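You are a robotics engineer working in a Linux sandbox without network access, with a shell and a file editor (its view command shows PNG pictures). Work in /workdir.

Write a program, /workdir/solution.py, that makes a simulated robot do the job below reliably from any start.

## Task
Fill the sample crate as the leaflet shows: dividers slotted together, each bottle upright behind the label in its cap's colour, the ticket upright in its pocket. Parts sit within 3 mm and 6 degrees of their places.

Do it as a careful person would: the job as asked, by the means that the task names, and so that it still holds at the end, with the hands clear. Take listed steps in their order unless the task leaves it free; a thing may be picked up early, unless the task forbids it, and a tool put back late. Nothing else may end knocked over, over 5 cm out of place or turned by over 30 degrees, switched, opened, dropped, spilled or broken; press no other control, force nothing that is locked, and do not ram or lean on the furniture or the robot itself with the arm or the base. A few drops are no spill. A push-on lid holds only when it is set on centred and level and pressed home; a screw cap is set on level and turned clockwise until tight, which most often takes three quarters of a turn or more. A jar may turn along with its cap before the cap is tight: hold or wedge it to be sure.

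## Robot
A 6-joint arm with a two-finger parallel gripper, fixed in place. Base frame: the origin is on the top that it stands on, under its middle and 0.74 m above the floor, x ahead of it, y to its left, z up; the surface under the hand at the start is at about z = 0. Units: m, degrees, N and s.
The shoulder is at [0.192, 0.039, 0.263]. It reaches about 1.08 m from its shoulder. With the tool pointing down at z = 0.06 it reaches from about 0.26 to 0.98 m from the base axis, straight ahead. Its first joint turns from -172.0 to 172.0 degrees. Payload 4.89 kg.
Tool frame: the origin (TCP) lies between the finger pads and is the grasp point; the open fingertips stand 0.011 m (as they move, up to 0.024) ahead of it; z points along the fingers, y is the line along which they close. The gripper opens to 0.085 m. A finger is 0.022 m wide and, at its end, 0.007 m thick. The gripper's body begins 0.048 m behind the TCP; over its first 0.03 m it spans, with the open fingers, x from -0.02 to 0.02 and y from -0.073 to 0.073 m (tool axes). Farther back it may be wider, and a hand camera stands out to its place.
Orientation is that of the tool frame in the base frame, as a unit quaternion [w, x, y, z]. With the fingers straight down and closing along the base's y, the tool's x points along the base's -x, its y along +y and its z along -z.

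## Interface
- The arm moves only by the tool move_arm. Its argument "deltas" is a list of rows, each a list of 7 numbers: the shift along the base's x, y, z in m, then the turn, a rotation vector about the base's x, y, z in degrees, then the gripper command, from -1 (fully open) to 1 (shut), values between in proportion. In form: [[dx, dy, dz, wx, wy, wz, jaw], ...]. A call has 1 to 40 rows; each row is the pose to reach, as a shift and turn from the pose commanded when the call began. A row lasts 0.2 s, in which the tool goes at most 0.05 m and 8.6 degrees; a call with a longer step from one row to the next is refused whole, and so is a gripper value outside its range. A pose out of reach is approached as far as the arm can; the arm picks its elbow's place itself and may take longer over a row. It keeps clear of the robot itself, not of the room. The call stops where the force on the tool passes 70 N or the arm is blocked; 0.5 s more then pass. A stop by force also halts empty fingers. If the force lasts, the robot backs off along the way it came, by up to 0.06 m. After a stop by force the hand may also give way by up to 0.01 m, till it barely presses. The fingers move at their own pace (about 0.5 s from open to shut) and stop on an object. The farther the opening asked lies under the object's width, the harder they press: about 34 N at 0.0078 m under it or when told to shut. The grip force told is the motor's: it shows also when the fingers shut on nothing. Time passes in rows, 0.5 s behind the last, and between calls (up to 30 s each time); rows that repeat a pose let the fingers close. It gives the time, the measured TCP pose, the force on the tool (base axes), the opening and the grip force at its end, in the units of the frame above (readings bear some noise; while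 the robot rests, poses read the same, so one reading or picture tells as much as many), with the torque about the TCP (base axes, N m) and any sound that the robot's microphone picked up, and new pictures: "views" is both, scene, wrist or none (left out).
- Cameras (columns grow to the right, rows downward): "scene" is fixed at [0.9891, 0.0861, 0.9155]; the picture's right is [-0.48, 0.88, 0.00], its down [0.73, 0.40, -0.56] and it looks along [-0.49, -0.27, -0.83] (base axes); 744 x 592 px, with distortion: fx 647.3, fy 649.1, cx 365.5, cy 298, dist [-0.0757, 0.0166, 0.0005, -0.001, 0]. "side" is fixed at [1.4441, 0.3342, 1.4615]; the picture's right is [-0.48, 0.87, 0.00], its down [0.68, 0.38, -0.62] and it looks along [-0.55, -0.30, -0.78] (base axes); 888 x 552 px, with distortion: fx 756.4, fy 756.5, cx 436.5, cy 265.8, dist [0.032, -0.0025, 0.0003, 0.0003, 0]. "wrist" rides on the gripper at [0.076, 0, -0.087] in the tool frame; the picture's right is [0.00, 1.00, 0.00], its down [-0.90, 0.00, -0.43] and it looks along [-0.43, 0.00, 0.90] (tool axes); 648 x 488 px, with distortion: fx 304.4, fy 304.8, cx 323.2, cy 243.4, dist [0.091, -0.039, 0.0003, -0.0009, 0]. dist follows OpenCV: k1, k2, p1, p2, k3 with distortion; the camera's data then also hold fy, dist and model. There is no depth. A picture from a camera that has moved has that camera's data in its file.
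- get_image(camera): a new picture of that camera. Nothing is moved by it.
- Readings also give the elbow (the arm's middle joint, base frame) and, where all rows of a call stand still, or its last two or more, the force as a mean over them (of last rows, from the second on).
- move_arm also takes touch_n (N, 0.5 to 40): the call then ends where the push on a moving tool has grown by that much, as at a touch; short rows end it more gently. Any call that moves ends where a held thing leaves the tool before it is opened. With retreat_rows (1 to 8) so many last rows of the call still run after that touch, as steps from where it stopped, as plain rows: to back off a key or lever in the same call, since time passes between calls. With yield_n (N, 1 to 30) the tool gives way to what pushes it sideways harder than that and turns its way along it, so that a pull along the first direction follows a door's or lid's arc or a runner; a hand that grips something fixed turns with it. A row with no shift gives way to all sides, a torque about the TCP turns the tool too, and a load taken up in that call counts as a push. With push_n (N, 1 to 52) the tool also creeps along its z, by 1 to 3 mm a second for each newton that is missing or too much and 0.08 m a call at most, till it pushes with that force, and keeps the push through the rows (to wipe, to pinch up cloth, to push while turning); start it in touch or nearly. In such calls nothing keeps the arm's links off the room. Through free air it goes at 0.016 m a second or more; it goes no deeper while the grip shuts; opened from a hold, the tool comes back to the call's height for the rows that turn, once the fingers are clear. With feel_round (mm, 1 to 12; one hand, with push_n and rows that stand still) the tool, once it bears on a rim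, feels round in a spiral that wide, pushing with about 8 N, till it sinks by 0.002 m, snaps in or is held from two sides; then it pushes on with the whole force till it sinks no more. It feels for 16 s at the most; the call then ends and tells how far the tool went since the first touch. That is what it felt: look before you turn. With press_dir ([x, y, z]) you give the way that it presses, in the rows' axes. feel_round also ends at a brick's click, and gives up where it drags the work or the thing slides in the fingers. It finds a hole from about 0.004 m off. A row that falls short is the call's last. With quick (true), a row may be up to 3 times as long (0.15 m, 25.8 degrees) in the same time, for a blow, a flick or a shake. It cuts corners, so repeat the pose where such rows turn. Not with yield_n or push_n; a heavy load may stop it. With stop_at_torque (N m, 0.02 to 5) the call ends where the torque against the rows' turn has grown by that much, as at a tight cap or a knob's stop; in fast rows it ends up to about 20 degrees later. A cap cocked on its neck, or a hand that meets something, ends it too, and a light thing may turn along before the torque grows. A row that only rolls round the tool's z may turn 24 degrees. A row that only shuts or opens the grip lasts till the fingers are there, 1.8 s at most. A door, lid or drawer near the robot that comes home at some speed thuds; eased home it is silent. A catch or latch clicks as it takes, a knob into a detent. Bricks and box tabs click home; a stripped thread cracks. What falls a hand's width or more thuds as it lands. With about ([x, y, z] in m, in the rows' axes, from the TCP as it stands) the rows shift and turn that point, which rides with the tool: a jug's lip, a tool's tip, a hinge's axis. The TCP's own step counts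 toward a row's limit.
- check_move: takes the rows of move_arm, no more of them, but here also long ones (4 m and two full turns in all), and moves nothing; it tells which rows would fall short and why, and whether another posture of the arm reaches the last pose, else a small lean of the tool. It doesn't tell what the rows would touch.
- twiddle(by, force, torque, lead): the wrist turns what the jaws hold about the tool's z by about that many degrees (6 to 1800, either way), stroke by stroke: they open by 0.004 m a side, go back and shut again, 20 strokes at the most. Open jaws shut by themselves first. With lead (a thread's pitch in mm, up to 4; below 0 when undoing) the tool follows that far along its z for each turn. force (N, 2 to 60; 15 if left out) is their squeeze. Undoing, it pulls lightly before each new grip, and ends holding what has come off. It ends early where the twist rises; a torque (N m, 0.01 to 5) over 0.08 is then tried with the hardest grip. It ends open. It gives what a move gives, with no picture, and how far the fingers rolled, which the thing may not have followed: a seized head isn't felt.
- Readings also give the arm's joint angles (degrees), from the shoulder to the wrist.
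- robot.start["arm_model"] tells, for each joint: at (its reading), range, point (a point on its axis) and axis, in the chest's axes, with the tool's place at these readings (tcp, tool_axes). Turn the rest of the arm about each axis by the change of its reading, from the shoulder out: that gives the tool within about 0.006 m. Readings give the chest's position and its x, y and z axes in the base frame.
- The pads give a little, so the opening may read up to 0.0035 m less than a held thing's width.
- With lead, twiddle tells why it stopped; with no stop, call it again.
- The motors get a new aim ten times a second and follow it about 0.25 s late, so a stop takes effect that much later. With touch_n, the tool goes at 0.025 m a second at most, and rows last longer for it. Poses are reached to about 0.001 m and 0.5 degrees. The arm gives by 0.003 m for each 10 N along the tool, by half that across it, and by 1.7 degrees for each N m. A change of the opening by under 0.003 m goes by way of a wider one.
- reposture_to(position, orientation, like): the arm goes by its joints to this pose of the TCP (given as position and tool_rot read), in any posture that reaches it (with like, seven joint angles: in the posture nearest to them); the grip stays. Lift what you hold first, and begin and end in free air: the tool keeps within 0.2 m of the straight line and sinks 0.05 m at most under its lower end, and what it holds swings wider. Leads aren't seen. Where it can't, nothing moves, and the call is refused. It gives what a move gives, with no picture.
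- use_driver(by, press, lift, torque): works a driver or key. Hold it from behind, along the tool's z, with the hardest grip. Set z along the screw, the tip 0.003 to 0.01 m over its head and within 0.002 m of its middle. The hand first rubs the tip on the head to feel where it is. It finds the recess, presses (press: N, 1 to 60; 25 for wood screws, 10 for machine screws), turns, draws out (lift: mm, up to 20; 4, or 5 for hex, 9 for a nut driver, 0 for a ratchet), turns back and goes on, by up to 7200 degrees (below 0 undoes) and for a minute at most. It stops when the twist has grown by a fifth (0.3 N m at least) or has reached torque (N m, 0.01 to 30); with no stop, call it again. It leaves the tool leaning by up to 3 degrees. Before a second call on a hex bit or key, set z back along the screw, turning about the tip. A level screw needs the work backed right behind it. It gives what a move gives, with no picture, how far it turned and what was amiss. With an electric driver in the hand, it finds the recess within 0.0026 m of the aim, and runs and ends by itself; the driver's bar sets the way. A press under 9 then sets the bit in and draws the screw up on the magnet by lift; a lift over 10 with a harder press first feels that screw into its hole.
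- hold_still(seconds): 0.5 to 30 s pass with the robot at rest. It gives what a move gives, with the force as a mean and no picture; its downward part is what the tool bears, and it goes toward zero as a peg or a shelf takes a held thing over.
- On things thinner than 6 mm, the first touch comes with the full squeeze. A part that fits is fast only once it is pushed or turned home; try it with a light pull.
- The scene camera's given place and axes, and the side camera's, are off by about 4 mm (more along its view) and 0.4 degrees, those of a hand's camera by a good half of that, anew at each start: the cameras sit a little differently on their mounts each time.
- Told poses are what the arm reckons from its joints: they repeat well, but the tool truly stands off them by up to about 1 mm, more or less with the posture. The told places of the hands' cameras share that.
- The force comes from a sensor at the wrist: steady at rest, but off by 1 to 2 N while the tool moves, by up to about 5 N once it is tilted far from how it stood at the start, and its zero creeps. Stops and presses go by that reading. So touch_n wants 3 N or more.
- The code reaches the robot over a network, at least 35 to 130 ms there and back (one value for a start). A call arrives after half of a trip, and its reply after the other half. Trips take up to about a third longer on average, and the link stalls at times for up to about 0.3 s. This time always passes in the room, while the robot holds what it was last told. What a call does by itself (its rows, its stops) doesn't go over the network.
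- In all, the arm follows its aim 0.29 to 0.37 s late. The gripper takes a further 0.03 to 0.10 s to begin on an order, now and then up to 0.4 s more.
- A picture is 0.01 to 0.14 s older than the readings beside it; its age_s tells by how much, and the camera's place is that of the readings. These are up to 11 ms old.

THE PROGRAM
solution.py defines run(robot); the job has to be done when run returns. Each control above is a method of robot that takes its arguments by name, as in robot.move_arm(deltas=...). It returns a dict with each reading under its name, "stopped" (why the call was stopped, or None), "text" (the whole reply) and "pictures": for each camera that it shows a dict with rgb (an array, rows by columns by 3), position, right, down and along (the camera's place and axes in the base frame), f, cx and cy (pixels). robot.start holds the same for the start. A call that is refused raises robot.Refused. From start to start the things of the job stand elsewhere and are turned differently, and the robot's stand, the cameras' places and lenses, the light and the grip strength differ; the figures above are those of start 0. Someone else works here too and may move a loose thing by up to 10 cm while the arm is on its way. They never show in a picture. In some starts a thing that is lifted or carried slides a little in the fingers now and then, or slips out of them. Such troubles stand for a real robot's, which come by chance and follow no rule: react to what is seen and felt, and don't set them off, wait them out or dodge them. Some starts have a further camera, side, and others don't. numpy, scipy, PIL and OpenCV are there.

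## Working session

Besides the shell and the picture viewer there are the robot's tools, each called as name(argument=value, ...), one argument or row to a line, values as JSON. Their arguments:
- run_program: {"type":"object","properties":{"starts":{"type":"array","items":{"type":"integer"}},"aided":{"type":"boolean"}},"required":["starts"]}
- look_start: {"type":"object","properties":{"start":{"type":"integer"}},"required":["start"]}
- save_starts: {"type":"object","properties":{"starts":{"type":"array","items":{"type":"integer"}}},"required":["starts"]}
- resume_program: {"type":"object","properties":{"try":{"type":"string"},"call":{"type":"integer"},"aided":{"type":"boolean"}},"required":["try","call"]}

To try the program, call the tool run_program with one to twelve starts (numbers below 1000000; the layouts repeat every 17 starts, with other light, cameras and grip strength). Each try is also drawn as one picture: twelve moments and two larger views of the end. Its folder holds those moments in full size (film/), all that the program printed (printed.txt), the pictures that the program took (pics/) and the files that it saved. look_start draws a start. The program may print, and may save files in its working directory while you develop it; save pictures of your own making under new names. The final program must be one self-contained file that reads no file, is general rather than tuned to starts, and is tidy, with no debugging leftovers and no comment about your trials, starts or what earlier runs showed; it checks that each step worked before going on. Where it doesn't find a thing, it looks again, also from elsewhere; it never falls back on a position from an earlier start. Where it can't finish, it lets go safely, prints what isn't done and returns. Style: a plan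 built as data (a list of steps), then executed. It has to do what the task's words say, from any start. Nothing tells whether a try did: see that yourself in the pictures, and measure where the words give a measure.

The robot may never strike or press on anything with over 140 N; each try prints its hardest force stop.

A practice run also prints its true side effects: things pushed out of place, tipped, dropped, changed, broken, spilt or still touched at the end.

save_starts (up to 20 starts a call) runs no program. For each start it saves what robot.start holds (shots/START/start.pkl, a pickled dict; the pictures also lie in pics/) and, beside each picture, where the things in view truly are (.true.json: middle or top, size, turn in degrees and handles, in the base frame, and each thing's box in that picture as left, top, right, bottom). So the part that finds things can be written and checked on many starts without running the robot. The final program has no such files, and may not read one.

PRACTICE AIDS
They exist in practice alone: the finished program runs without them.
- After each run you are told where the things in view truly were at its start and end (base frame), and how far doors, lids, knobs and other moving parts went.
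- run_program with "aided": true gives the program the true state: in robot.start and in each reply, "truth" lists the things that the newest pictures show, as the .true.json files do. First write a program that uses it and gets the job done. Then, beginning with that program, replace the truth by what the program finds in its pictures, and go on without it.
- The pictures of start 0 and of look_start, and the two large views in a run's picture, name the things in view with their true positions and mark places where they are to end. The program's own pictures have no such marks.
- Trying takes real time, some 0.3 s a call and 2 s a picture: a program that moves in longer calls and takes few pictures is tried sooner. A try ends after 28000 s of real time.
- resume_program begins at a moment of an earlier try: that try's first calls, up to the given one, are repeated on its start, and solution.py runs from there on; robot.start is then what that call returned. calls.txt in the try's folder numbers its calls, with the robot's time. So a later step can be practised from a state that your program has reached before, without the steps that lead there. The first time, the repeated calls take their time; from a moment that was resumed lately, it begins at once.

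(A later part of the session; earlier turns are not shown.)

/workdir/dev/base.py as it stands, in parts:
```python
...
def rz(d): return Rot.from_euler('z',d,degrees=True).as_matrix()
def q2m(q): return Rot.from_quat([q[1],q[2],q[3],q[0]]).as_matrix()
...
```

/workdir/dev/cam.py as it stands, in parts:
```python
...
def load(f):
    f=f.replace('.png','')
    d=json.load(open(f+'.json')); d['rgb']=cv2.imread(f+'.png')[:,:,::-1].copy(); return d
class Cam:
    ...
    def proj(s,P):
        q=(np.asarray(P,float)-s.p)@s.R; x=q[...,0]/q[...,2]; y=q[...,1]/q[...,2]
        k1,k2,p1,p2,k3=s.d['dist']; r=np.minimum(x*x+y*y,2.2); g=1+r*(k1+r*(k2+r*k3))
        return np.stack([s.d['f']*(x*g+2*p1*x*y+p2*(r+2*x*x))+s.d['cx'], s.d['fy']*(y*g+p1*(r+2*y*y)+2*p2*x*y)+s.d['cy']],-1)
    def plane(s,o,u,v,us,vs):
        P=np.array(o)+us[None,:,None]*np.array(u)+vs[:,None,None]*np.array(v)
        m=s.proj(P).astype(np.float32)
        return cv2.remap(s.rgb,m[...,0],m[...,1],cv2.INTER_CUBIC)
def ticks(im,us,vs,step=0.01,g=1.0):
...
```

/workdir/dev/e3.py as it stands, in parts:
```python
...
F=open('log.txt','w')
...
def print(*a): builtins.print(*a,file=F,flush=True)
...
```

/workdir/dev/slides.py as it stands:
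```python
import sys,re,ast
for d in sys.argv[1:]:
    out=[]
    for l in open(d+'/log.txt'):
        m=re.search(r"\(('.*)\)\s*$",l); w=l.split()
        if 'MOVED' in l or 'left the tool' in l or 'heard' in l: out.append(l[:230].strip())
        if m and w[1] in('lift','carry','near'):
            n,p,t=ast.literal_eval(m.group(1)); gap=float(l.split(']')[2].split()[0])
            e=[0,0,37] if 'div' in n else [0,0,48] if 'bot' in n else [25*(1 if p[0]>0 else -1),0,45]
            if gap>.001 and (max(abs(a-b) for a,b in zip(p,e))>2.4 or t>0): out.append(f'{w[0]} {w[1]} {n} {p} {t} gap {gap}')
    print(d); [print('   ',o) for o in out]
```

run_program(
  starts=[2,4,6,7,9,10,11,13],
  aided=true,
)

```text
start 2: the program ran to its end; ended at 210 s after 120 calls; force stops 0; side effects: none; picture: runs/006_start2/film.png
truly, at the start (base frame, m): long divider middle [0.86, -0.275, 0.036], turned -180.0 degrees; short divider middle [0.86, -0.195, 0.036], turned -180.0 degrees; long divider middle [0.86, -0.315, 0.036], turned -180.0 degrees; short divider middle [0.86, -0.235, 0.037], turned 180.0 degrees; lot ticket middle [0.86, -0.156, 0.04], turned -180.0 degrees; white-capped bottle middle [0.326, -0.222, 0.044], turned -18.0 degrees; white-capped bottle middle [0.493, -0.039, 0.044], turned -176.0 degrees; white-capped bottle middle [0.33, -0.434, 0.044], turned 134.0 degrees; blue-capped bottle middle [0.238, -0.154, 0.044], turned -92.0 degrees; blue-capped bottle middle [0.41, -0.3, 0.044], turned 67.0 degrees; blue-capped bottle middle [0.419, -0.111, 0.044], turned -174.0 degrees; red-capped bottle middle [0.419, -0.22, 0.044], turned -49.0 degrees; red-capped bottle middle [0.284, -0.317, 0.044], turned 108.0 degrees; red-capped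 bottle middle [0.243, -0.226, 0.044], turned 18.0 degrees; leaflet middle [0.615, -0.473, 0.133], turned -176.0 degrees; sample crate middle [0.597, -0.225, 0.028], turned -180.0 degrees
truly, at the end (base frame, m): long divider middle [0.6, -0.198, 0.036], turned 179.0 degrees; short divider middle [0.572, -0.224, 0.036], turned 89.0 degrees; long divider middle [0.6, -0.251, 0.036], turned 179.0 degrees; short divider middle [0.629, -0.226, 0.036], turned 90.0 degrees; lot ticket middle [0.51, -0.225, 0.053], turned -91.0 degrees; white-capped bottle middle [0.657, -0.279, 0.049], turned -19.0 degrees; white-capped bottle middle [0.657, -0.225, 0.049], turned -177.0 degrees; white-capped bottle middle [0.658, -0.172, 0.049], turned 133.0 degrees; blue-capped bottle middle [0.238, -0.154, 0.044], turned -92.0 degrees; blue-capped bottle middle [0.599, -0.224, 0.049], turned 67.0 degrees; blue-capped bottle middle [0.601, -0.172, 0.049], turned -175.0 degrees; red-capped bottle middle [0.542, -0.277, 0.049], turned -49.0 degrees; red-capped bottle middle [0.544, -0.224, 0.049], turned 107.0 degrees; red-capped bottle middle [0.243, -0.226, 0.044], turned 18.0 degrees; sample crate middle [0.597, -0.225, 0.028], turned 179.0 degrees; leaflet middle [0.615, -0.473, 0.133], turned -176.0 degrees

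start 4: the program ran to its end; ended at 203 s after 111 calls; force stops 0; side effects: none; picture: runs/006_start4/film.png
truly, at the start (base frame, m): long divider middle [0.86, -0.275, 0.036], turned 180.0 degrees; short divider middle [0.86, -0.195, 0.036], turned 180.0 degrees; long divider middle [0.86, -0.315, 0.036], turned 180.0 degrees; short divider middle [0.86, -0.235, 0.037], turned 180.0 degrees; lot ticket middle [0.86, -0.156, 0.04], turned 180.0 degrees; white-capped bottle middle [0.325, -0.232, 0.044], turned -9.0 degrees; white-capped bottle middle [0.457, -0.109, 0.044], turned -47.0 degrees; white-capped bottle middle [0.307, -0.408, 0.044], turned 113.0 degrees; blue-capped bottle middle [0.368, -0.029, 0.044], turned -113.0 degrees; blue-capped bottle middle [0.403, -0.311, 0.044], turned -28.0 degrees; blue-capped bottle middle [0.324, -0.124, 0.044], turned -120.0 degrees; red-capped bottle middle [0.415, -0.224, 0.044], turned -66.0 degrees; red-capped bottle middle [0.294, -0.315, 0.044], turned 81.0 degrees; red-capped bottle middle [0.201, -0.169, 0.044], turned -2.0 degrees; sample crate middle [0.597, -0.225, 0.028], turned 180.0 degrees; leaflet middle [0.601, -0.487, 0.133], turned 177.0 degrees
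truly, at the end (base frame, m): long divider middle [0.6, -0.198, 0.036], turned 180.0 degrees; short divider middle [0.572, -0.225, 0.036], turned 90.0 degrees; long divider middle [0.6, -0.251, 0.036], turned 180.0 degrees; short divider middle [0.629, -0.225, 0.036], turned 89.0 degrees; lot ticket middle [0.509, -0.225, 0.053], turned -91.0 degrees; white-capped bottle middle [0.656, -0.278, 0.049], turned -9.0 degrees; white-capped bottle middle [0.657, -0.225, 0.049], turned -48.0 degrees; white-capped bottle middle [0.658, -0.172, 0.049], turned 112.0 degrees; blue-capped bottle middle [0.368, -0.029, 0.044], turned -113.0 degrees; blue-capped bottle middle [0.599, -0.225, 0.049], turned -28.0 degrees; blue-capped bottle middle [0.324, -0.124, 0.044], turned -120.0 degrees; red-capped bottle middle [0.542, -0.277, 0.049], turned -66.0 degrees; red-capped bottle middle [0.543, -0.224, 0.049], turned 80.0 degrees; red-capped bottle middle [0.201, -0.169, 0.044], turned -2.0 degrees; sample crate middle [0.597, -0.225, 0.028], turned 179.0 degrees; leaflet middle [0.601, -0.487, 0.133], turned 177.0 degrees

start 6: the program ran to its end; ended at 215 s after 120 calls; force stops 0; side effects: none; picture: runs/006_start6/film.png
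truly, at the start (base frame, m): long divider middle [0.81, -0.325, 0.036], turned -180.0 degrees; short divider middle [0.81, -0.245, 0.036], turned -180.0 degrees; long divider middle [0.81, -0.365, 0.036], turned -180.0 degrees; short divider middle [0.81, -0.285, 0.037], turned 180.0 degrees; lot ticket middle [0.81, -0.206, 0.04], turned -180.0 degrees; white-capped bottle middle [0.275, -0.274, 0.044], turned -20.0 degrees; white-capped bottle middle [0.376, -0.198, 0.044], turned 177.0 degrees; white-capped bottle middle [0.158, -0.422, 0.044], turned -94.0 degrees; blue-capped bottle middle [0.196, -0.17, 0.044], turned -106.0 degrees; blue-capped bottle middle [0.404, -0.348, 0.044], turned 86.0 degrees; blue-capped bottle middle [0.288, -0.145, 0.044], turned -131.0 degrees; red-capped bottle middle [0.37, -0.274, 0.044], turned -43.0 degrees; red-capped bottle middle [0.289, -0.356, 0.044], turned 76.0 degrees; red-capped bottle middle [0.189, -0.331, 0.044], turned -178.0 degrees; leaflet middle [0.549, -0.528, 0.133], turned 174.0 degrees; sample crate middle [0.547, -0.275, 0.028], turned -180.0 degrees
truly, at the end (base frame, m): long divider middle [0.551, -0.248, 0.038], turned 180.0 degrees; short divider middle [0.522, -0.275, 0.037], turned 90.0 degrees; long divider middle [0.551, -0.301, 0.036], turned 180.0 degrees; short divider middle [0.58, -0.275, 0.036], turned 90.0 degrees; lot ticket middle [0.816, -0.206, 0.04], turned -180.0 degrees; white-capped bottle middle [0.608, -0.328, 0.049], turned -18.0 degrees; white-capped bottle middle [0.608, -0.275, 0.049], turned 177.0 degrees; white-capped bottle middle [0.608, -0.223, 0.049], turned -94.0 degrees; blue-capped bottle middle [0.196, -0.17, 0.044], turned -106.0 degrees; blue-capped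 bottle middle [0.55, -0.274, 0.049], turned 86.0 degrees; blue-capped bottle middle [0.288, -0.145, 0.044], turned -131.0 degrees; red-capped bottle middle [0.494, -0.328, 0.049], turned -43.0 degrees; red-capped bottle middle [0.494, -0.274, 0.049], turned 75.0 degrees; red-capped bottle middle [0.494, -0.221, 0.049], turned -179.0 degrees; sample crate middle [0.548, -0.275, 0.028], turned 180.0 degrees; leaflet middle [0.549, -0.528, 0.133], turned 174.0 degrees

start 7: the program ran to its end; ended at 215 s after 118 calls; force stops 0; side effects: none; picture: runs/006_start7/film.png
truly, at the start (base frame, m): long divider middle [0.81, -0.325, 0.036], turned -180.0 degrees; short divider middle [0.81, -0.245, 0.036], turned -180.0 degrees; long divider middle [0.81, -0.365, 0.036], turned -180.0 degrees; short divider middle [0.81, -0.285, 0.037], turned 180.0 degrees; lot ticket middle [0.81, -0.206, 0.04], turned -180.0 degrees; white-capped bottle middle [0.275, -0.274, 0.044], turned -20.0 degrees; white-capped bottle middle [0.48, -0.084, 0.044], turned 178.0 degrees; white-capped bottle middle [0.268, -0.447, 0.044], turned 152.0 degrees; blue-capped bottle middle [0.269, -0.106, 0.044], turned -120.0 degrees; blue-capped bottle middle [0.349, -0.355, 0.044], turned -87.0 degrees; blue-capped bottle middle [0.385, -0.178, 0.044], turned -102.0 degrees; red-capped bottle middle [0.358, -0.253, 0.044], turned -68.0 degrees; red-capped bottle middle [0.251, -0.368, 0.044], turned 95.0 degrees; red-capped bottle middle [0.208, -0.194, 0.044], turned 13.0 degrees; leaflet middle [0.582, -0.523, 0.133], turned 172.0 degrees; sample crate middle [0.547, -0.275, 0.028], turned -180.0 degrees
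truly, at the end (base frame, m): long divider middle [0.81, -0.325, 0.036], turned 180.0 degrees; short divider middle [0.521, -0.275, 0.036], turned 90.0 degrees; long divider middle [0.55, -0.301, 0.036], turned 180.0 degrees; short divider middle [0.579, -0.274, 0.036], turned 90.0 degrees; lot ticket middle [0.459, -0.275, 0.053], turned -90.0 degrees; white-capped bottle middle [0.607, -0.328, 0.049], turned -20.0 degrees; white-capped bottle middle [0.608, -0.275, 0.049], turned 178.0 degrees; white-capped bottle middle [0.607, -0.222, 0.049], turned 151.0 degrees; blue-capped bottle middle [0.269, -0.106, 0.044], turned -120.0 degrees; blue-capped bottle middle [0.551, -0.275, 0.049], turned -87.0 degrees; blue-capped bottle middle [0.55, -0.222, 0.049], turned -103.0 degrees; red-capped bottle middle [0.492, -0.327, 0.049], turned -69.0 degrees; red-capped bottle middle [0.493, -0.274, 0.049], turned 91.0 degrees; red-capped bottle middle [0.208, -0.194, 0.044], turned 13.0 degrees; sample crate middle [0.547, -0.275, 0.028], turned 180.0 degrees; leaflet middle [0.582, -0.523, 0.133], turned 172.0 degrees

start 9: the program ran to its end; ended at 183 s after 102 calls; force stops 0; side effects: none; picture: runs/006_start9/film.png
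truly, at the start (base frame, m): long divider middle [0.325, -0.29, 0.036], turned -90.0 degrees; short divider middle [0.245, -0.29, 0.036], turned -90.0 degrees; long divider middle [0.365, -0.29, 0.036], turned -90.0 degrees; short divider middle [0.285, -0.29, 0.037], turned -90.0 degrees; lot ticket middle [0.206, -0.29, 0.04], turned -90.0 degrees; white-capped bottle middle [0.274, -0.825, 0.044], turned 70.0 degrees; white-capped bottle middle [0.118, -0.725, 0.044], turned -61.0 degrees; white-capped bottle middle [0.446, -0.904, 0.044], turned -117.0 degrees; blue-capped bottle middle [0.147, -0.896, 0.044], turned -1.0 degrees; blue-capped bottle middle [0.362, -0.721, 0.044], turned 144.0 degrees; blue-capped bottle middle [0.176, -0.825, 0.044], turned -77.0 degrees; red-capped bottle middle [0.25, -0.714, 0.044], turned 47.0 degrees; red-capped bottle middle [0.369, -0.807, 0.044], turned -164.0 degrees; red-capped bottle middle [0.281, -0.919, 0.044], turned 114.0 degrees; leaflet middle [0.548, -0.607, 0.133], turned -93.0 degrees; sample crate middle [0.275, -0.553, 0.028], turned -90.0 degrees
truly, at the end (base frame, m): long divider middle [0.248, -0.55, 0.036], turned -91.0 degrees; short divider middle [0.275, -0.578, 0.036], turned -1.0 degrees; long divider middle [0.301, -0.55, 0.036], turned -91.0 degrees; short divider middle [0.275, -0.521, 0.036], turned 0.0 degrees; lot ticket middle [0.275, -0.639, 0.053], turned 0.0 degrees; white-capped bottle middle [0.328, -0.493, 0.049], turned 70.0 degrees; white-capped bottle middle [0.275, -0.493, 0.049], turned -61.0 degrees; white-capped bottle middle [0.446, -0.904, 0.044], turned -117.0 degrees; blue-capped bottle middle [0.147, -0.896, 0.044], turned -1.0 degrees; blue-capped bottle middle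 [0.274, -0.55, 0.049], turned 144.0 degrees; blue-capped bottle middle [0.222, -0.549, 0.049], turned -78.0 degrees; red-capped bottle middle [0.327, -0.608, 0.049], turned 47.0 degrees; red-capped bottle middle [0.369, -0.807, 0.044], turned -164.0 degrees; red-capped bottle middle [0.281, -0.919, 0.044], turned 114.0 degrees; sample crate middle [0.275, -0.553, 0.028], turned -91.0 degrees; leaflet middle [0.548, -0.607, 0.133], turned -93.0 degrees

start 10: the program ran to its end; ended at 194 s after 111 calls; force stops 0; side effects: none; picture: runs/006_start10/film.png
truly, at the start (base frame, m): long divider middle [0.86, -0.325, 0.036], turned -180.0 degrees; short divider middle [0.86, -0.245, 0.036], turned -180.0 degrees; long divider middle [0.86, -0.365, 0.036], turned -180.0 degrees; short divider middle [0.86, -0.285, 0.037], turned 180.0 degrees; lot ticket middle [0.86, -0.206, 0.04], turned -180.0 degrees; white-capped bottle middle [0.32, -0.289, 0.044], turned -8.0 degrees; white-capped bottle middle [0.437, -0.127, 0.044], turned 174.0 degrees; white-capped bottle middle [0.238, -0.413, 0.044], turned 112.0 degrees; blue-capped bottle middle [0.311, -0.091, 0.044], turned -81.0 degrees; blue-capped bottle middle [0.411, -0.363, 0.044], turned -16.0 degrees; blue-capped bottle middle [0.328, -0.199, 0.044], turned -113.0 degrees; red-capped bottle middle [0.425, -0.276, 0.044], turned -35.0 degrees; red-capped bottle middle [0.335, -0.364, 0.044], turned 66.0 degrees; red-capped bottle middle [0.206, -0.283, 0.044], turned 8.0 degrees; sample crate middle [0.597, -0.275, 0.028], turned -180.0 degrees
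truly, at the end (base frame, m): long divider middle [0.6, -0.248, 0.036], turned 180.0 degrees; short divider middle [0.571, -0.275, 0.036], turned 90.0 degrees; long divider middle [0.599, -0.301, 0.036], turned 180.0 degrees; short divider middle [0.628, -0.275, 0.036], turned 90.0 degrees; lot ticket middle [0.509, -0.275, 0.053], turned -90.0 degrees; white-capped bottle middle [0.658, -0.328, 0.049], turned -9.0 degrees; white-capped bottle middle [0.658, -0.274, 0.049], turned 174.0 degrees; white-capped bottle middle [0.658, -0.221, 0.049], turned 111.0 degrees; blue-capped bottle middle [0.311, -0.091, 0.044], turned -81.0 degrees; blue-capped bottle middle [0.6, -0.274, 0.049], turned -16.0 degrees; blue-capped bottle middle [0.328, -0.199, 0.044], turned -113.0 degrees; red-capped bottle middle [0.543, -0.327, 0.049], turned -36.0 degrees; red-capped bottle middle [0.543, -0.274, 0.049], turned 66.0 degrees; red-capped bottle middle [0.206, -0.283, 0.044], turned 8.0 degrees; sample crate middle [0.596, -0.274, 0.028], turned 180.0 degrees; leaflet middle [0.562, -0.536, 0.133], turned -173.0 degrees

start 11: the program ran to its end; ended at 226 s after 120 calls; force stops 0; side effects: none; picture: runs/006_start11/film.png
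truly, at the start (base frame, m): long divider middle [0.86, -0.325, 0.036], turned 180.0 degrees; short divider middle [0.86, -0.245, 0.036], turned 180.0 degrees; long divider middle [0.86, -0.365, 0.036], turned 180.0 degrees; short divider middle [0.86, -0.285, 0.037], turned 180.0 degrees; lot ticket middle [0.86, -0.206, 0.04], turned 180.0 degrees; white-capped bottle middle [0.325, -0.274, 0.044], turned -20.0 degrees; white-capped bottle middle [0.512, -0.132, 0.044], turned 170.0 degrees; white-capped bottle middle [0.273, -0.459, 0.044], turned 109.0 degrees; blue-capped bottle middle [0.279, -0.102, 0.044], turned -73.0 degrees; blue-capped bottle middle [0.4, -0.35, 0.044], turned 60.0 degrees; blue-capped bottle middle [0.364, -0.183, 0.044], turned -104.0 degrees; red-capped bottle middle [0.407, -0.264, 0.044], turned -37.0 degrees; red-capped bottle middle [0.31, -0.385, 0.044], turned 90.0 degrees; red-capped bottle middle [0.253, -0.204, 0.044], turned -9.0 degrees
truly, at the end (base frame, m): long divider middle [0.601, -0.248, 0.036], turned 180.0 degrees; short divider middle [0.572, -0.274, 0.036], turned 90.0 degrees; long divider middle [0.601, -0.301, 0.036], turned 180.0 degrees; short divider middle [0.629, -0.275, 0.036], turned 90.0 degrees; lot ticket middle [0.51, -0.275, 0.053], turned -90.0 degrees; white-capped bottle middle [0.657, -0.328, 0.049], turned -20.0 degrees; white-capped bottle middle [0.658, -0.275, 0.049], turned 169.0 degrees; white-capped bottle middle [0.658, -0.221, 0.049], turned 108.0 degrees; blue-capped bottle middle [0.279, -0.102, 0.044], turned -73.0 degrees; blue-capped bottle middle [0.6, -0.274, 0.049], turned 60.0 degrees; blue-capped bottle middle [0.6, -0.221, 0.049], turned -104.0 degrees; red-capped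 bottle middle [0.543, -0.327, 0.049], turned -37.0 degrees; red-capped bottle middle [0.543, -0.274, 0.049], turned 89.0 degrees; red-capped bottle middle [0.253, -0.204, 0.044], turned -9.0 degrees; sample crate middle [0.597, -0.275, 0.028], turned 180.0 degrees; leaflet middle [0.57, -0.51, 0.133], turned 176.0 degrees

start 13: the program ran to its end; ended at 204 s after 111 calls; force stops 0; side effects: none; picture: runs/006_start13/film.png
truly, at the start (base frame, m): long divider middle [0.325, -0.29, 0.036], turned -90.0 degrees; short divider middle [0.245, -0.29, 0.036], turned -90.0 degrees; long divider middle [0.365, -0.29, 0.036], turned -90.0 degrees; short divider middle [0.285, -0.29, 0.037], turned -90.0 degrees; lot ticket middle [0.206, -0.29, 0.04], turned -90.0 degrees; white-capped bottle middle [0.277, -0.826, 0.044], turned 69.0 degrees; white-capped bottle middle [0.148, -0.727, 0.044], turned 27.0 degrees; white-capped bottle middle [0.393, -0.94, 0.044], turned -149.0 degrees; blue-capped bottle middle [0.113, -0.838, 0.044], turned 24.0 degrees; blue-capped bottle middle [0.362, -0.745, 0.044], turned 153.0 degrees; blue-capped bottle middle [0.058, -0.721, 0.044], turned -80.0 degrees; red-capped bottle middle [0.282, -0.715, 0.044], turned 8.0 degrees; red-capped bottle middle [0.354, -0.837, 0.044], turned -162.0 degrees; red-capped bottle middle [0.216, -0.949, 0.044], turned 81.0 degrees; leaflet middle [0.521, -0.596, 0.133], turned -93.0 degrees; sample crate middle [0.275, -0.553, 0.028], turned -90.0 degrees
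truly, at the end (base frame, m): long divider middle [0.248, -0.55, 0.036], turned -90.0 degrees; short divider middle [0.274, -0.578, 0.036], turned 0.0 degrees; long divider middle [0.301, -0.55, 0.036], turned -90.0 degrees; short divider middle [0.274, -0.522, 0.036], turned 0.0 degrees; lot ticket middle [0.275, -0.64, 0.053], turned 0.0 degrees; white-capped bottle middle [0.329, -0.493, 0.049], turned 69.0 degrees; white-capped bottle middle [0.275, -0.492, 0.049], turned 26.0 degrees; white-capped bottle middle [0.393, -0.94, 0.044], turned -149.0 degrees; blue-capped bottle middle [0.328, -0.55, 0.049], turned 24.0 degrees; blue-capped bottle middle [0.275, -0.55, 0.049], turned 153.0 degrees; blue-capped bottle middle [0.222, -0.549, 0.049], turned -81.0 degrees; red-capped bottle middle [0.327, -0.607, 0.049], turned 8.0 degrees; red-capped bottle middle [0.354, -0.837, 0.044], turned -162.0 degrees; red-capped bottle middle [0.216, -0.949, 0.044], turned 81.0 degrees; sample crate middle [0.275, -0.553, 0.028], turned -90.0 degrees; leaflet middle [0.521, -0.596, 0.133], turned -93.0 degrees
```

```bash
cd /workdir; python3 dev/slides.py runs/006_*; grep -hE "PROBE|CHECK" runs/006_start2/log.txt | cut -c1-900; grep -h PROBE runs/006_start{4,6}/log.txt
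```

```text
runs/006_start10
runs/006_start11
    78.9 lift white-capped bottle [-0.8, -0.2, 47.8] 1 gap 0.0404
runs/006_start13
runs/006_start2
runs/006_start4
runs/006_start6
    73.3 lift white-capped bottle [-0.0, 0.5, 48.7] 1 gap 0.0404
    173.0 carry red-capped bottle [-0.4, 0.9, 48.8] 1 gap 0.0404
    187.2 lift [-0.4 -0.6 -4.4] [-0.23  0.23  0.  ] 0.0 29.6 [0.2, -0.3, 0.6] [0.04, 0.03, -0.01] stopped in row 6: the held thing left the tool; the commanded pose is   ('lot ticket', [18.0, 2.2, 145.7], 3)
runs/006_start7
    26.5 carry [259.2 -76.    4.4] [0. 0. 0.] 0.0 26.2 [-1.2, -0.1, 0.7] [0.0, -0.17, -0.01] stopped in row 1: the held thing left the tool; the commanded pose is
runs/006_start9
PROBE [ 90.2 -25.  100.6] [ 0.1  0.7 -0. ]
PROBE [ 93.7 -24.7 100.7] [-3.7  0.5  0.4]
PROBE [ 87.  -24.8 100.5] [ 2.6 -0.4  0.2]
PROBE [ 90.3 -24.5 100.8] [-1.2  0.3 -0.6]
PROBE [ 90.7 -22.  100.3] [-1.  -2.4  0.4]
PROBE [ 90.6 -27.8 100.5] [-0.5  4.1 -0.4]
PROBE [ 90.5 -24.6 100.3] [-1.4 -0.1 -0.1]
CHECK {'stopped': None, 'text': 'every row is in reach', 'every row is in reach': '', 'truth': [{'name': 'long divider', 'centre': [0.6, -0.198, 0.036], 'size': [0.167, 0.003, 0.062], 'yaw': 179.0, 'tilt': 0, 'foot_top_z': [0.005, 0.067]}, {'name': 'short divider', 'centre': [0.572, -0.224, 0.036], 'size': [0.155, 0.003, 0.062], 'yaw': 89.0, 'tilt': 0, 'foot_top_z': [0.005, 0.067]}, {'name': 'long divider', 'centre': [0.6, -0.251, 0.036], 'size': [0.167, 0.003, 0.062], 'yaw': 179.0, 'tilt': 0, 'foot_top_z': [0.005, 0.067]}, {'name': 'short divider', 'centre': [0.629, -0.226, 0.036], 'size': [0.155, 0.003, 0.062], 'yaw': 90.0, 'tilt': 0, 'foot_top_z': [0.005, 0.067]}, {'name': 'lot ticket', 'centre': [0.509, -0.225, 0.056], 'size': [0.06, 0.002, 0.07], 'yaw': -90.0, 'tilt': 0, 'foot_top_z':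 [0.021, 0.091]}, {'name': 'white-capped bottle', 'centre': [0.657, -0.279, 0.049], 'size': [0.047, 
CHECK {'stopped': None, 'text': 'would fall short: row 2 (row 2: joint 3 at its end (1 is at the shoulder); short by 0.564 m and 0.0 degrees; no clear posture reaches the last pose from here)', 'would fall short': 'row 2 (row 2: joint 3 at its end (1 is at the shoulder); short by 0.564 m and 0.0 degrees; no clear posture reaches the last pose from here)', 'truth': [{'name': 'long divider', 'centre': [0.6, -0.198, 0.036], 'size': [0.167, 0.003, 0.062], 'yaw': 179.0, 'tilt': 0, 'foot_top_z': [0.005, 0.067]}, {'name': 'short divider', 'centre': [0.572, -0.224, 0.036], 'size': [0.155, 0.003, 0.062], 'yaw': 89.0, 'tilt': 0, 'foot_top_z': [0.005, 0.067]}, {'name': 'long divider', 'centre': [0.6, -0.251, 0.036], 'size': [0.167, 0.003, 0.062], 'yaw': 179.0, 'tilt': 0, 'foot_top_z': [0.005, 0.067]}, {'name': 'short divider', 'centre': [0.629, -0.226, 0.036], 'size': [0.155, 0.003, 0.062], 'yaw': 
CHECK {'stopped': None, 'text': 'would fall short: row 2, 3 (row 2: joint 6 at its end (1 is at the shoulder); short by 0.001 m and 124.0 degrees; another posture of the arm reaches the last pose)', 'would fall short': 'row 2, 3 (row 2: joint 6 at its end (1 is at the shoulder); short by 0.001 m and 124.0 degrees; another posture of the arm reaches the last pose)', 'truth': [{'name': 'long divider', 'centre': [0.6, -0.198, 0.036], 'size': [0.167, 0.003, 0.062], 'yaw': 179.0, 'tilt': 0, 'foot_top_z': [0.005, 0.067]}, {'name': 'short divider', 'centre': [0.572, -0.224, 0.036], 'size': [0.155, 0.003, 0.062], 'yaw': 89.0, 'tilt': 0, 'foot_top_z': [0.005, 0.067]}, {'name': 'long divider', 'centre': [0.6, -0.251, 0.036], 'size': [0.167, 0.003, 0.062], 'yaw': 179.0, 'tilt': 0, 'foot_top_z': [0.005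, 0.067]}, {'name': 'short divider', 'centre': [0.629, -0.226, 0.036], 'size': [0.155, 0.003, 0.062
PROBE [ 90.9 -25.3 100.5] [-1.4  0.3  0.6]
PROBE [ 94.2 -25.4 100.7] [-4.6  0.8 -0.2]
PROBE [ 87.4 -24.9 100.5] [3.3 0.6 0.8]
PROBE [ 90.4 -25.5 100.5] [-0.7  0.5 -0. ]
PROBE [ 90.6 -22.1 100.5] [-0.8 -2.5  0.7]
PROBE [ 90.3 -28.  100.6] [-0.4  3.7 -0.1]
PROBE [ 91.  -25.5 100.3] [-1.   1.   0.4]
PROBE [ 89.5 -24.6  88. ] [ 0.1  0.5 -0.4]
PROBE [ 94.3 -25.6  88. ] [0.5 0.6 0.3]
PROBE [ 87.4 -25.5  87.7] [5.9 0.6 0.9]
PROBE [ 89.8 -25.3  87.9] [0.4 0.  0.4]
PROBE [ 90.2 -21.5  87.8] [ 0.2  1.3 -0.2]
PROBE [ 89.9 -29.3  87.7] [-0.   1.5  0.3]
PROBE [ 90.3 -24.9  87.4] [ 0.9  1.  -0.1]
```

```bash
cd /workdir; sed -n 3,22p runs/006_start7/log.txt | cut -c1-190; grep -E "insert" runs/006_start6/log.txt | head -4 | cut -c1-100; grep -B3 "left the tool" runs/006_start6/log.txt | cut -c1-150; grep -A6 "ticket hover" runs/005_start12/log.txt | cut -c1-170; python3 - <<'E'
import pickle
for t,r in pickle.load(open('runs/006_start6/log.pkl','rb')):
    if r['stopped']: print(r['text'])
E
```

```text
5.8 long divider hover [ 0.6  0.1 -0.1] [0.   0.11 0.  ] 0.02 0.2 [-0.7, 0.2, -0.5] [-0.07, -0.11, 0.0]   
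7.2 down [ 0.1 -0.1  0. ] [0. 0. 0.] 0.02 0.1 [-0.6, 0.4, 0.5] [-0.07, -0.1, 0.01]   
8.3 grip [ 0.1 -0.1  0.1] [ 0.   -0.11  0.  ] 0.0029 26.3 [-0.5, 0.6, 0.5] [-0.11, -0.09, 0.0]   
9.9 lift [ 0.  -0.1 -0.3] [ 0.   -0.11  0.  ] 0.0029 27.2 [-1.0, -0.2, -0.8] [0.02, -0.15, -0.02]   ('long divider', [0.1, 0.1, 36.7], 0)
12.0 carry [-0.7  0.1 -0.2] [ 0.   -0.11  0.  ] 0.0029 26.5 [-0.3, -0.3, 0.4] [0.06, -0.05, 0.01]   
13.0 near [-0.4 -0.2  0.2] [ 0.   -0.11  0.  ] 0.0029 26.7 [-0.1, -0.4, 0.8] [0.06, -0.01, 0.01]   ('long divider', [0.7, -0.3, 37.2], 0)
17.0 insert [-0.1 -0.1  4. ] [ 0.   -0.11  0.  ] 0.0029 27.0 [-0.6, 0.2, 1.3] [-0.08, -0.07, 0.02] stopped in row 15: the force on the tool changed by as much as was ask  
18.1 open [0. 0. 0.] [ 0.   -0.11  0.  ] 0.02 0.1 [-0.5, 0.0, 0.5] [-0.02, -0.09, 0.02]   
19.3 out [-0.3  0.  -0.2] [ 0.   -0.11  0.  ] 0.02 0.0 [-0.9, -0.1, 0.2] [0.01, -0.17, 0.01]   
21.4 long divider hover [-0.2  0.7 -0.5] [0.   0.23 0.  ] 0.02 0.2 [-0.9, -0.4, 0.7] [0.05, -0.17, 0.0]   
22.9 down [-0.3  0.3 -0.2] [0. 0. 0.] 0.02 0.0 [-0.4, 0.3, 0.4] [-0.06, -0.09, 0.02]   
24.1 grip [-0.3  0.3 -0.2] [ 0.   -0.11  0.  ] 0.0029 26.6 [-0.2, 1.0, 0.8] [-0.16, -0.06, 0.01]   
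25.6 lift [-0.7  0.5 -0.3] [ 0.   -0.11  0.  ] 0.0 26.1 [-0.5, -1.1, 0.2] [0.17, -0.09, -0.02]   ('long divider', [-0.5, -0.5, 113.7], 0)
26.5 carry [259.2 -76.    4.4] [0. 0. 0.] 0.0 26.2 [-1.2, -0.1, 0.7] [0.0, -0.17, -0.01] stopped in row 1: the held thing left the tool; the commanded pose is   
28.6 near [-0.2  0.1 -0.2] [-0.11 -0.34  0.  ] 0.0 26.0 [-0.2, -0.6, 0.0] [0.08, -0.04, 0.01]   ('sample crate', [3.4, -26.4, 100.8], 0)
30.2 LOST [0.  0.1 0.3] [-0.11 -0.23  0.  ] 0.0852 0.1 [-1.2, -0.2, -1.1] [0.01, -0.18, 0.02]   ('long divider', [0.9, -53.2, 214.4], 0)
32.5 short divider hover [0.5 0.5 0.3] [-0.11  0.23  0.  ] 0.02 0.0 [-1.1, 0.1, 0.3] [-0.03, -0.19, 0.02]   
33.9 down [0.6 0.3 0. ] [-0.11  0.    0.  ] 0.02 0.1 [-0.4, 0.0, 0.7] [-0.04, -0.1, 0.02]   
35.0 grip [ 0.5  0.3 -0.3] [-0.11 -0.11  0.  ] 0.0029 26.8 [0.4, -0.3, 0.8] [0.04, 0.04, -0.02]   
36.6 lift [0.4 0.3 0.3] [-0.11  0.    0.  ] 0.0029 26.7 [-1.1, -0.5, -0.7] [0.06, -0.15, -0.02]   ('short divider', [0.4, -0.2, 36.3], 0)
15.5 insert [ 0.2 -0.3  4.2] [-0.11  0.    0.  ] 0.0028 32.7 [-0.2, -1.0, 1.0] [0.12, 0.01, 0.0] sto
30.6 insert [ 0.1 -0.3  3.7] [-0.11 -0.11  0.  ] 0.0028 32.7 [0.0, -0.2, 0.8] [0.0, -0.02, 0.0] stop
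47.0 insert [-0.1  0.2  3. ] [-0.16 -0.   -0.  ] 0.0028 32.6 [0.2, -0.8, 0.8] [0.06, 0.02, 0.01] sto
64.3 insert [-0.2  0.3  3.6] [-0.16 -0.16 -0.16] 0.0028 33.2 [0.1, -0.4, 0.3] [0.09, 0.03, 0.01] sto
182.7 ticket hover [ 0.5 -0.3 -0.5] [-0.23  0.34  0.11] 0.02 0.1 [-0.7, -0.5, -0.3] [0.06, -0.1, 0.0]   
184.0 down [ 0.2 -0.3  0.1] [-0.23  0.23  0.  ] 0.02 0.0 [-0.8, -0.3, -0.4] [0.03, -0.11, 0.0]   
185.1 grip [0.2 0.4 0. ] [0.11 0.11 0.  ] 0.0016 31.1 [-0.3, 2.1, 0.1] [0.15, -0.04, -0.03]   
187.2 lift [-0.4 -0.6 -4.4] [-0.23  0.23  0.  ] 0.0 29.6 [0.2, -0.3, 0.6] [0.04, 0.03, -0.01] stopped in row 6: the held thing left the tool; the comm
214.3 ticket hover [ 0.2 -0.2  2. ] [-1.22  0.41 -0.  ] 0.0201 0.0 [0.7, -0.3, 0.2] [0.07, 0.09, 0.01]   ('lot ticket', [-22.6, -0.5, 102.5], 3)
215.7 down [ 0.3 -0.   2.4] [-1.05  0.4   0.08] 0.0201 0.1 [1.2, 0.1, 0.6] [-0.01, 0.18, 0.01]   
216.9 grip [0.1 0.1 2.3] [-1.05  0.57  0.16] 0.0017 33.1 [-0.2, -0.3, 0.4] [0.05, 0.26, -0.01]   
218.8 lift [ 0.4 -0.1  2.4] [-1.05  0.41  0.16] 0.0017 33.1 [1.0, -0.6, 0.1] [0.09, 0.12, 0.01]   ('lot ticket', [-24.0, -0.1, 47.9], 1)
221.8 carry [-0.  -0.3  2.5] [-0.69 -1.15  0.11] 0.0017 32.5 [1.0, -0.2, 0.4] [0.03, 0.15, 0.01]   
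223.0 near [-0.2 -0.7  1.8] [-0.46 -1.15  0.11] 0.0017 32.6 [1.1, -0.2, 0.0] [0.05, 0.16, 0.01]   ('lot ticket', [-23.3, -0.8, 47.3], 1)
226.3 insert [-0.1 -0.5 20.3] [-0.34 -1.15  0.11] 0.0017 32.6 [0.5, 0.1, 1.2] [0.09, 0.05, 0.01] stopped in row 14: the force on the tool changed by as much as was ask  (
time: 187.2
position: [0.8346, -0.2076, 0.1856]
tool_rot: [-0.002, 0.0, 1.0, -0.002]
contact_force: [0.2, -0.3, 0.6]
torque: [0.04, 0.03, -0.01]
finger_gap: 0.0
grasp_force: 29.6
joint angles: [-24.5, 48.3, 0.0, 59.2, 107.4, 90.2, -24.5]
elbow: [0.3521, -0.1249, 0.5459]
joints allow a turn about the tool's z of: [200.0, -150.0]
chest position: [0.0, -0.0004, 0.263]
chest axes: [[1.0, 0.0, 0.0], [0.0, 1.0, 0.0], [0.0, 0.0, 1.0]]
stopped in row 6: the held thing left the tool; the commanded pose is now the measured one
```

```bash
cd /workdir; python3 - <<'E'
import pickle,glob
for d in sorted(glob.glob('runs/00[456]_*')):
  prev=None
  for t,r in pickle.load(open(d+'/log.pkl','rb')):
    x=[(u['name'][:5],u['centre'],u['tilt'],u['foot_top_z']) for u in r['truth'] if 'div' in u['name'] and .0365<u['centre'][2]<.05 and r['time']>72]
    if x and str([a[3] for a in x])!=prev: print(d,r['time'],t,x); prev=str([a[3] for a in x])
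E
grep -E "^(9|10)[0-9]\." runs/006_start6/log.txt | cut -c1-120 | head -3; rm -rf runs/004_start0/t runs/003_start0/t
```

```text
runs/006_start6 215.3 out [('long ', [0.551, -0.248, 0.038], 2, [0.005, 0.072]), ('short', [0.522, -0.275, 0.037], 1, [0.005, 0.069])]
90.0 lift [-0.6  1.  -0.2] [0.04 0.11 0.08] 0.0408 37.8 [-0.2, -1.2, -0.2] [0.17, -0.03, -0.01]   ('white-capped bottle'
92.1 carry [0.1 0.7 0. ] [0.04 0.11 0.08] 0.0408 37.7 [-1.0, -0.8, 0.3] [0.11, -0.13, -0.02]   ('white-capped bottle', [
93.2 near [-0.6  0.5 -0.6] [0.   0.   0.08] 0.0408 38.0 [-0.9, 0.4, 0.2] [-0.06, -0.12, 0.0]   
```

```bash
cd /workdir; cat > dev/t4.py <<'E'
from cam import *
from base import q2m,rz
import pickle,glob,collections
def chroma(rgb):
    f=cv2.GaussianBlur(rgb.astype(np.float32),(0,0),.7)+6; l=np.log(f); return l[...,0]-l[...,1],l[...,2]-l[...,1],l[...,1]
def bench(rgb):
    h,w=rgb.shape[:2]; s=cv2.resize(rgb,(w//6,h//6),interpolation=cv2.INTER_AREA).astype(np.float32)+6; l=np.log(s)
    f=np.stack([l[...,0]-l[...,1],l[...,2]-l[...,1],l[...,1]],-1).reshape(-1,3); f=f[f[:,2]>np.log(60)]
    m=np.median(f,0)
    for i in range(5): m=np.median(f[np.hypot(*(f-m)[:,:2].T)<.06],0)
    return m
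S=collections.defaultdict(list)
for d in sorted(glob.glob('runs/00[456]_*')):
    B=[]
    for t,r in pickle.load(open(d+'/log.pkl','rb')):
        p=r['pictures']['wrist']; c=Cam(p); F=np.stack(chroma(p['rgb']),-1); b=bench(p['rgb']); B.append(b); F-=b
        def add(k,P):
            u=np.round(c.proj(P)).astype(int)
            if 0<=u[0]<648 and 0<=u[1]<(280 if k[:4]!='held' else 400): S[k].append(F[u[1],u[0]])
        for u in r['truth']:
            C=np.array(u['centre']); held=np.hypot(*(C-r['position'])[:2])<.03 and t in('lift','carry','near')
            if 'hover' not in t and not held: continue
            h='held ' if held else ''
            if 'bottle' in u['name']:
                add(h+u['name'],C+[0,0,.044])
                if np.hypot(*(C-r['position'])[:2])<.01: add(h+'body',C+.023*q2m(r['tool_rot'])[:,0]-[0,0,.01])
            if 'divider' in u['name']:
                for s in(-.06,.06): add(h+'div' if not held else 'h div',C+rz(u['yaw'])@[s,0,.031])
            if 'ticket' in u['name']: add('ticket',C+[0,0,.032])
            if 'crate' in u['name'] and r['time']<10: add('crate',C)
    R=q2m(r['tool_rot']); print(d[5:],np.round(np.median(B,0),2),np.round(np.std(B,0),3),np.round((c.p-r['position'])@R,3),np.round(c.R[:,2]@R,2))
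for k,v in sorted(S.items()): print(k,len(v),*[np.round(np.percentile(np.array(v)[:,i],[3,15,50,85,97]),2) for i in range(3)])
E
python3 dev/t4.py
cat > dev/t5.py <<'E'
from cam import *
from base import rz
import pickle
ims=[]
for s in [2,6,9,13,16,4]:
    d=pickle.load(open(f'shots/{s}/start.pkl','rb')); c=Cam(d['pictures']['scene'])
    t=[t for n in('scene','side','wrist') for t in json.load(open(f'shots/{s}/pics/000_{n}.true.json'))['things'] if t['name']=='leaflet'][0]
    R=rz(t['yaw']); a=np.radians(62)
    us=np.arange(-.25,.25,.0008); vs=np.arange(.34,-.04,-.0008)
    ims.append(ticks(c.plane(np.array(t['centre'])*[1,1,0]+R@[0,-.0965,0],R[:,0],R@[0,np.cos(a),np.sin(a)],us,vs),us,vs,step=.05))
cv2.imwrite('v/a.png',np.vstack([np.hstack(ims[:3]),np.hstack(ims[3:])]))
E
python3 dev/t5.py
```

```text
004_start0 [ 0.   -0.04  4.91] [0.001 0.003 0.088] [ 0.075  0.    -0.086] [-0.43  0.    0.9 ]
005_start1 [ 0.1  -0.23  4.97] [0.001 0.006 0.089] [ 0.076  0.    -0.087] [-0.43 -0.    0.9 ]
005_start12 [ 0.02 -0.07  4.9 ] [0.001 0.004 0.081] [ 0.075  0.    -0.086] [-0.43 -0.    0.9 ]
005_start14 [ 0.06 -0.14  4.82] [0.001 0.002 0.074] [ 0.075 -0.    -0.086] [-0.43  0.    0.9 ]
005_start3 [ 0.04 -0.12  4.87] [0.001 0.002 0.09 ] [ 0.076 -0.    -0.086] [-0.43  0.    0.9 ]
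005_start5 [ 0.01 -0.02  4.74] [0.001 0.004 0.09 ] [ 0.076  0.    -0.086] [-0.43 -0.    0.9 ]
005_start8 [ 0.07 -0.14  4.77] [0.001 0.004 0.09 ] [ 0.076 -0.001 -0.086] [-0.43  0.    0.9 ]
006_start10 [ 0.07 -0.12  4.85] [0.001 0.003 0.089] [ 0.075  0.001 -0.086] [-0.43  0.    0.9 ]
006_start11 [ 0.05 -0.06  4.72] [0.001 0.004 0.081] [ 0.076 -0.    -0.086] [-0.43  0.    0.9 ]
006_start13 [ 0.02 -0.07  4.84] [0.001 0.004 0.09 ] [ 0.076  0.    -0.086] [-0.43  0.    0.9 ]
006_start2 [ 0.04 -0.08  4.97] [0.001 0.003 0.094] [ 0.076  0.    -0.086] [-0.43 -0.    0.9 ]
006_start4 [ 0.03 -0.1   4.88] [0.001 0.005 0.094] [ 0.076 -0.    -0.087] [-0.43  0.    0.9 ]
006_start6 [ 0.04 -0.12  5.07] [0.001 0.005 0.078] [ 0.075 -0.    -0.086] [-0.43  0.    0.9 ]
006_start7 [-0.07 -0.02  4.9 ] [0.001 0.004 0.079] [ 0.076 -0.    -0.086] [-0.43 -0.    0.9 ]
006_start9 [ 0.01 -0.07  4.99] [0.001 0.005 0.075] [ 0.076  0.    -0.086] [-0.43  0.    0.9 ]
blue-capped bottle 79 [-0.56 -0.47 -0.36 -0.25 -0.22] [0.38 0.41 0.49 0.54 0.57] [-0.69 -0.57 -0.4  -0.02  0.08]
body 105 [0.13 0.21 0.25 0.3  0.42] [-0.5  -0.26 -0.2  -0.15 -0.07] [-1.53 -1.25 -1.14 -0.97 -0.61]
div 117 [0.   0.1  0.12 0.17 0.21] [-0.3  -0.25 -0.2  -0.15  0.04] [-1.15 -0.72 -0.21  0.11  0.31]
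h div 297 [-0.37  0.    0.11  0.16  0.18] [-0.27 -0.22 -0.17  0.02  0.49] [-1.2  -0.8  -0.42 -0.06  0.12]
held blue-capped bottle 57 [-0.5  -0.48 -0.42 -0.37 -0.31] [0.45 0.48 0.5  0.53 0.55] [-1.51 -1.33 -1.07 -0.83 -0.35]
held body 199 [0.13 0.2  0.4  0.52 0.66] [-0.8  -0.37 -0.25 -0.13 -0.07] [-2.46 -1.65 -1.41 -1.23 -1.01]
held red-capped bottle 62 [0.64 0.82 0.9  0.95 0.98] [-0.13 -0.11 -0.06 -0.03  0.01] [-1.92 -1.68 -1.49 -1.31 -0.73]
held white-capped bottle 86 [-0.02 -0.01 -0.    0.    0.01] [-0.    0.    0.01  0.02  0.03] [-0.71 -0.51 -0.28 -0.1   0.17]
red-capped bottle 99 [0.51 0.56 0.85 0.98 1.05] [-0.1  -0.07 -0.02  0.04  0.05] [-1.19 -1.05 -0.84 -0.18 -0.09]
ticket 49 [-0.02 -0.    0.06  0.13  0.18] [-1.36 -0.93 -0.3   0.    0.06] [-0.8  -0.54 -0.03  0.29  0.43]
white-capped bottle 41 [-0.01 -0.01 -0.   -0.    0.  ] [0.02 0.02 0.03 0.03 0.04] [0.11 0.19 0.24 0.33 0.35]
```

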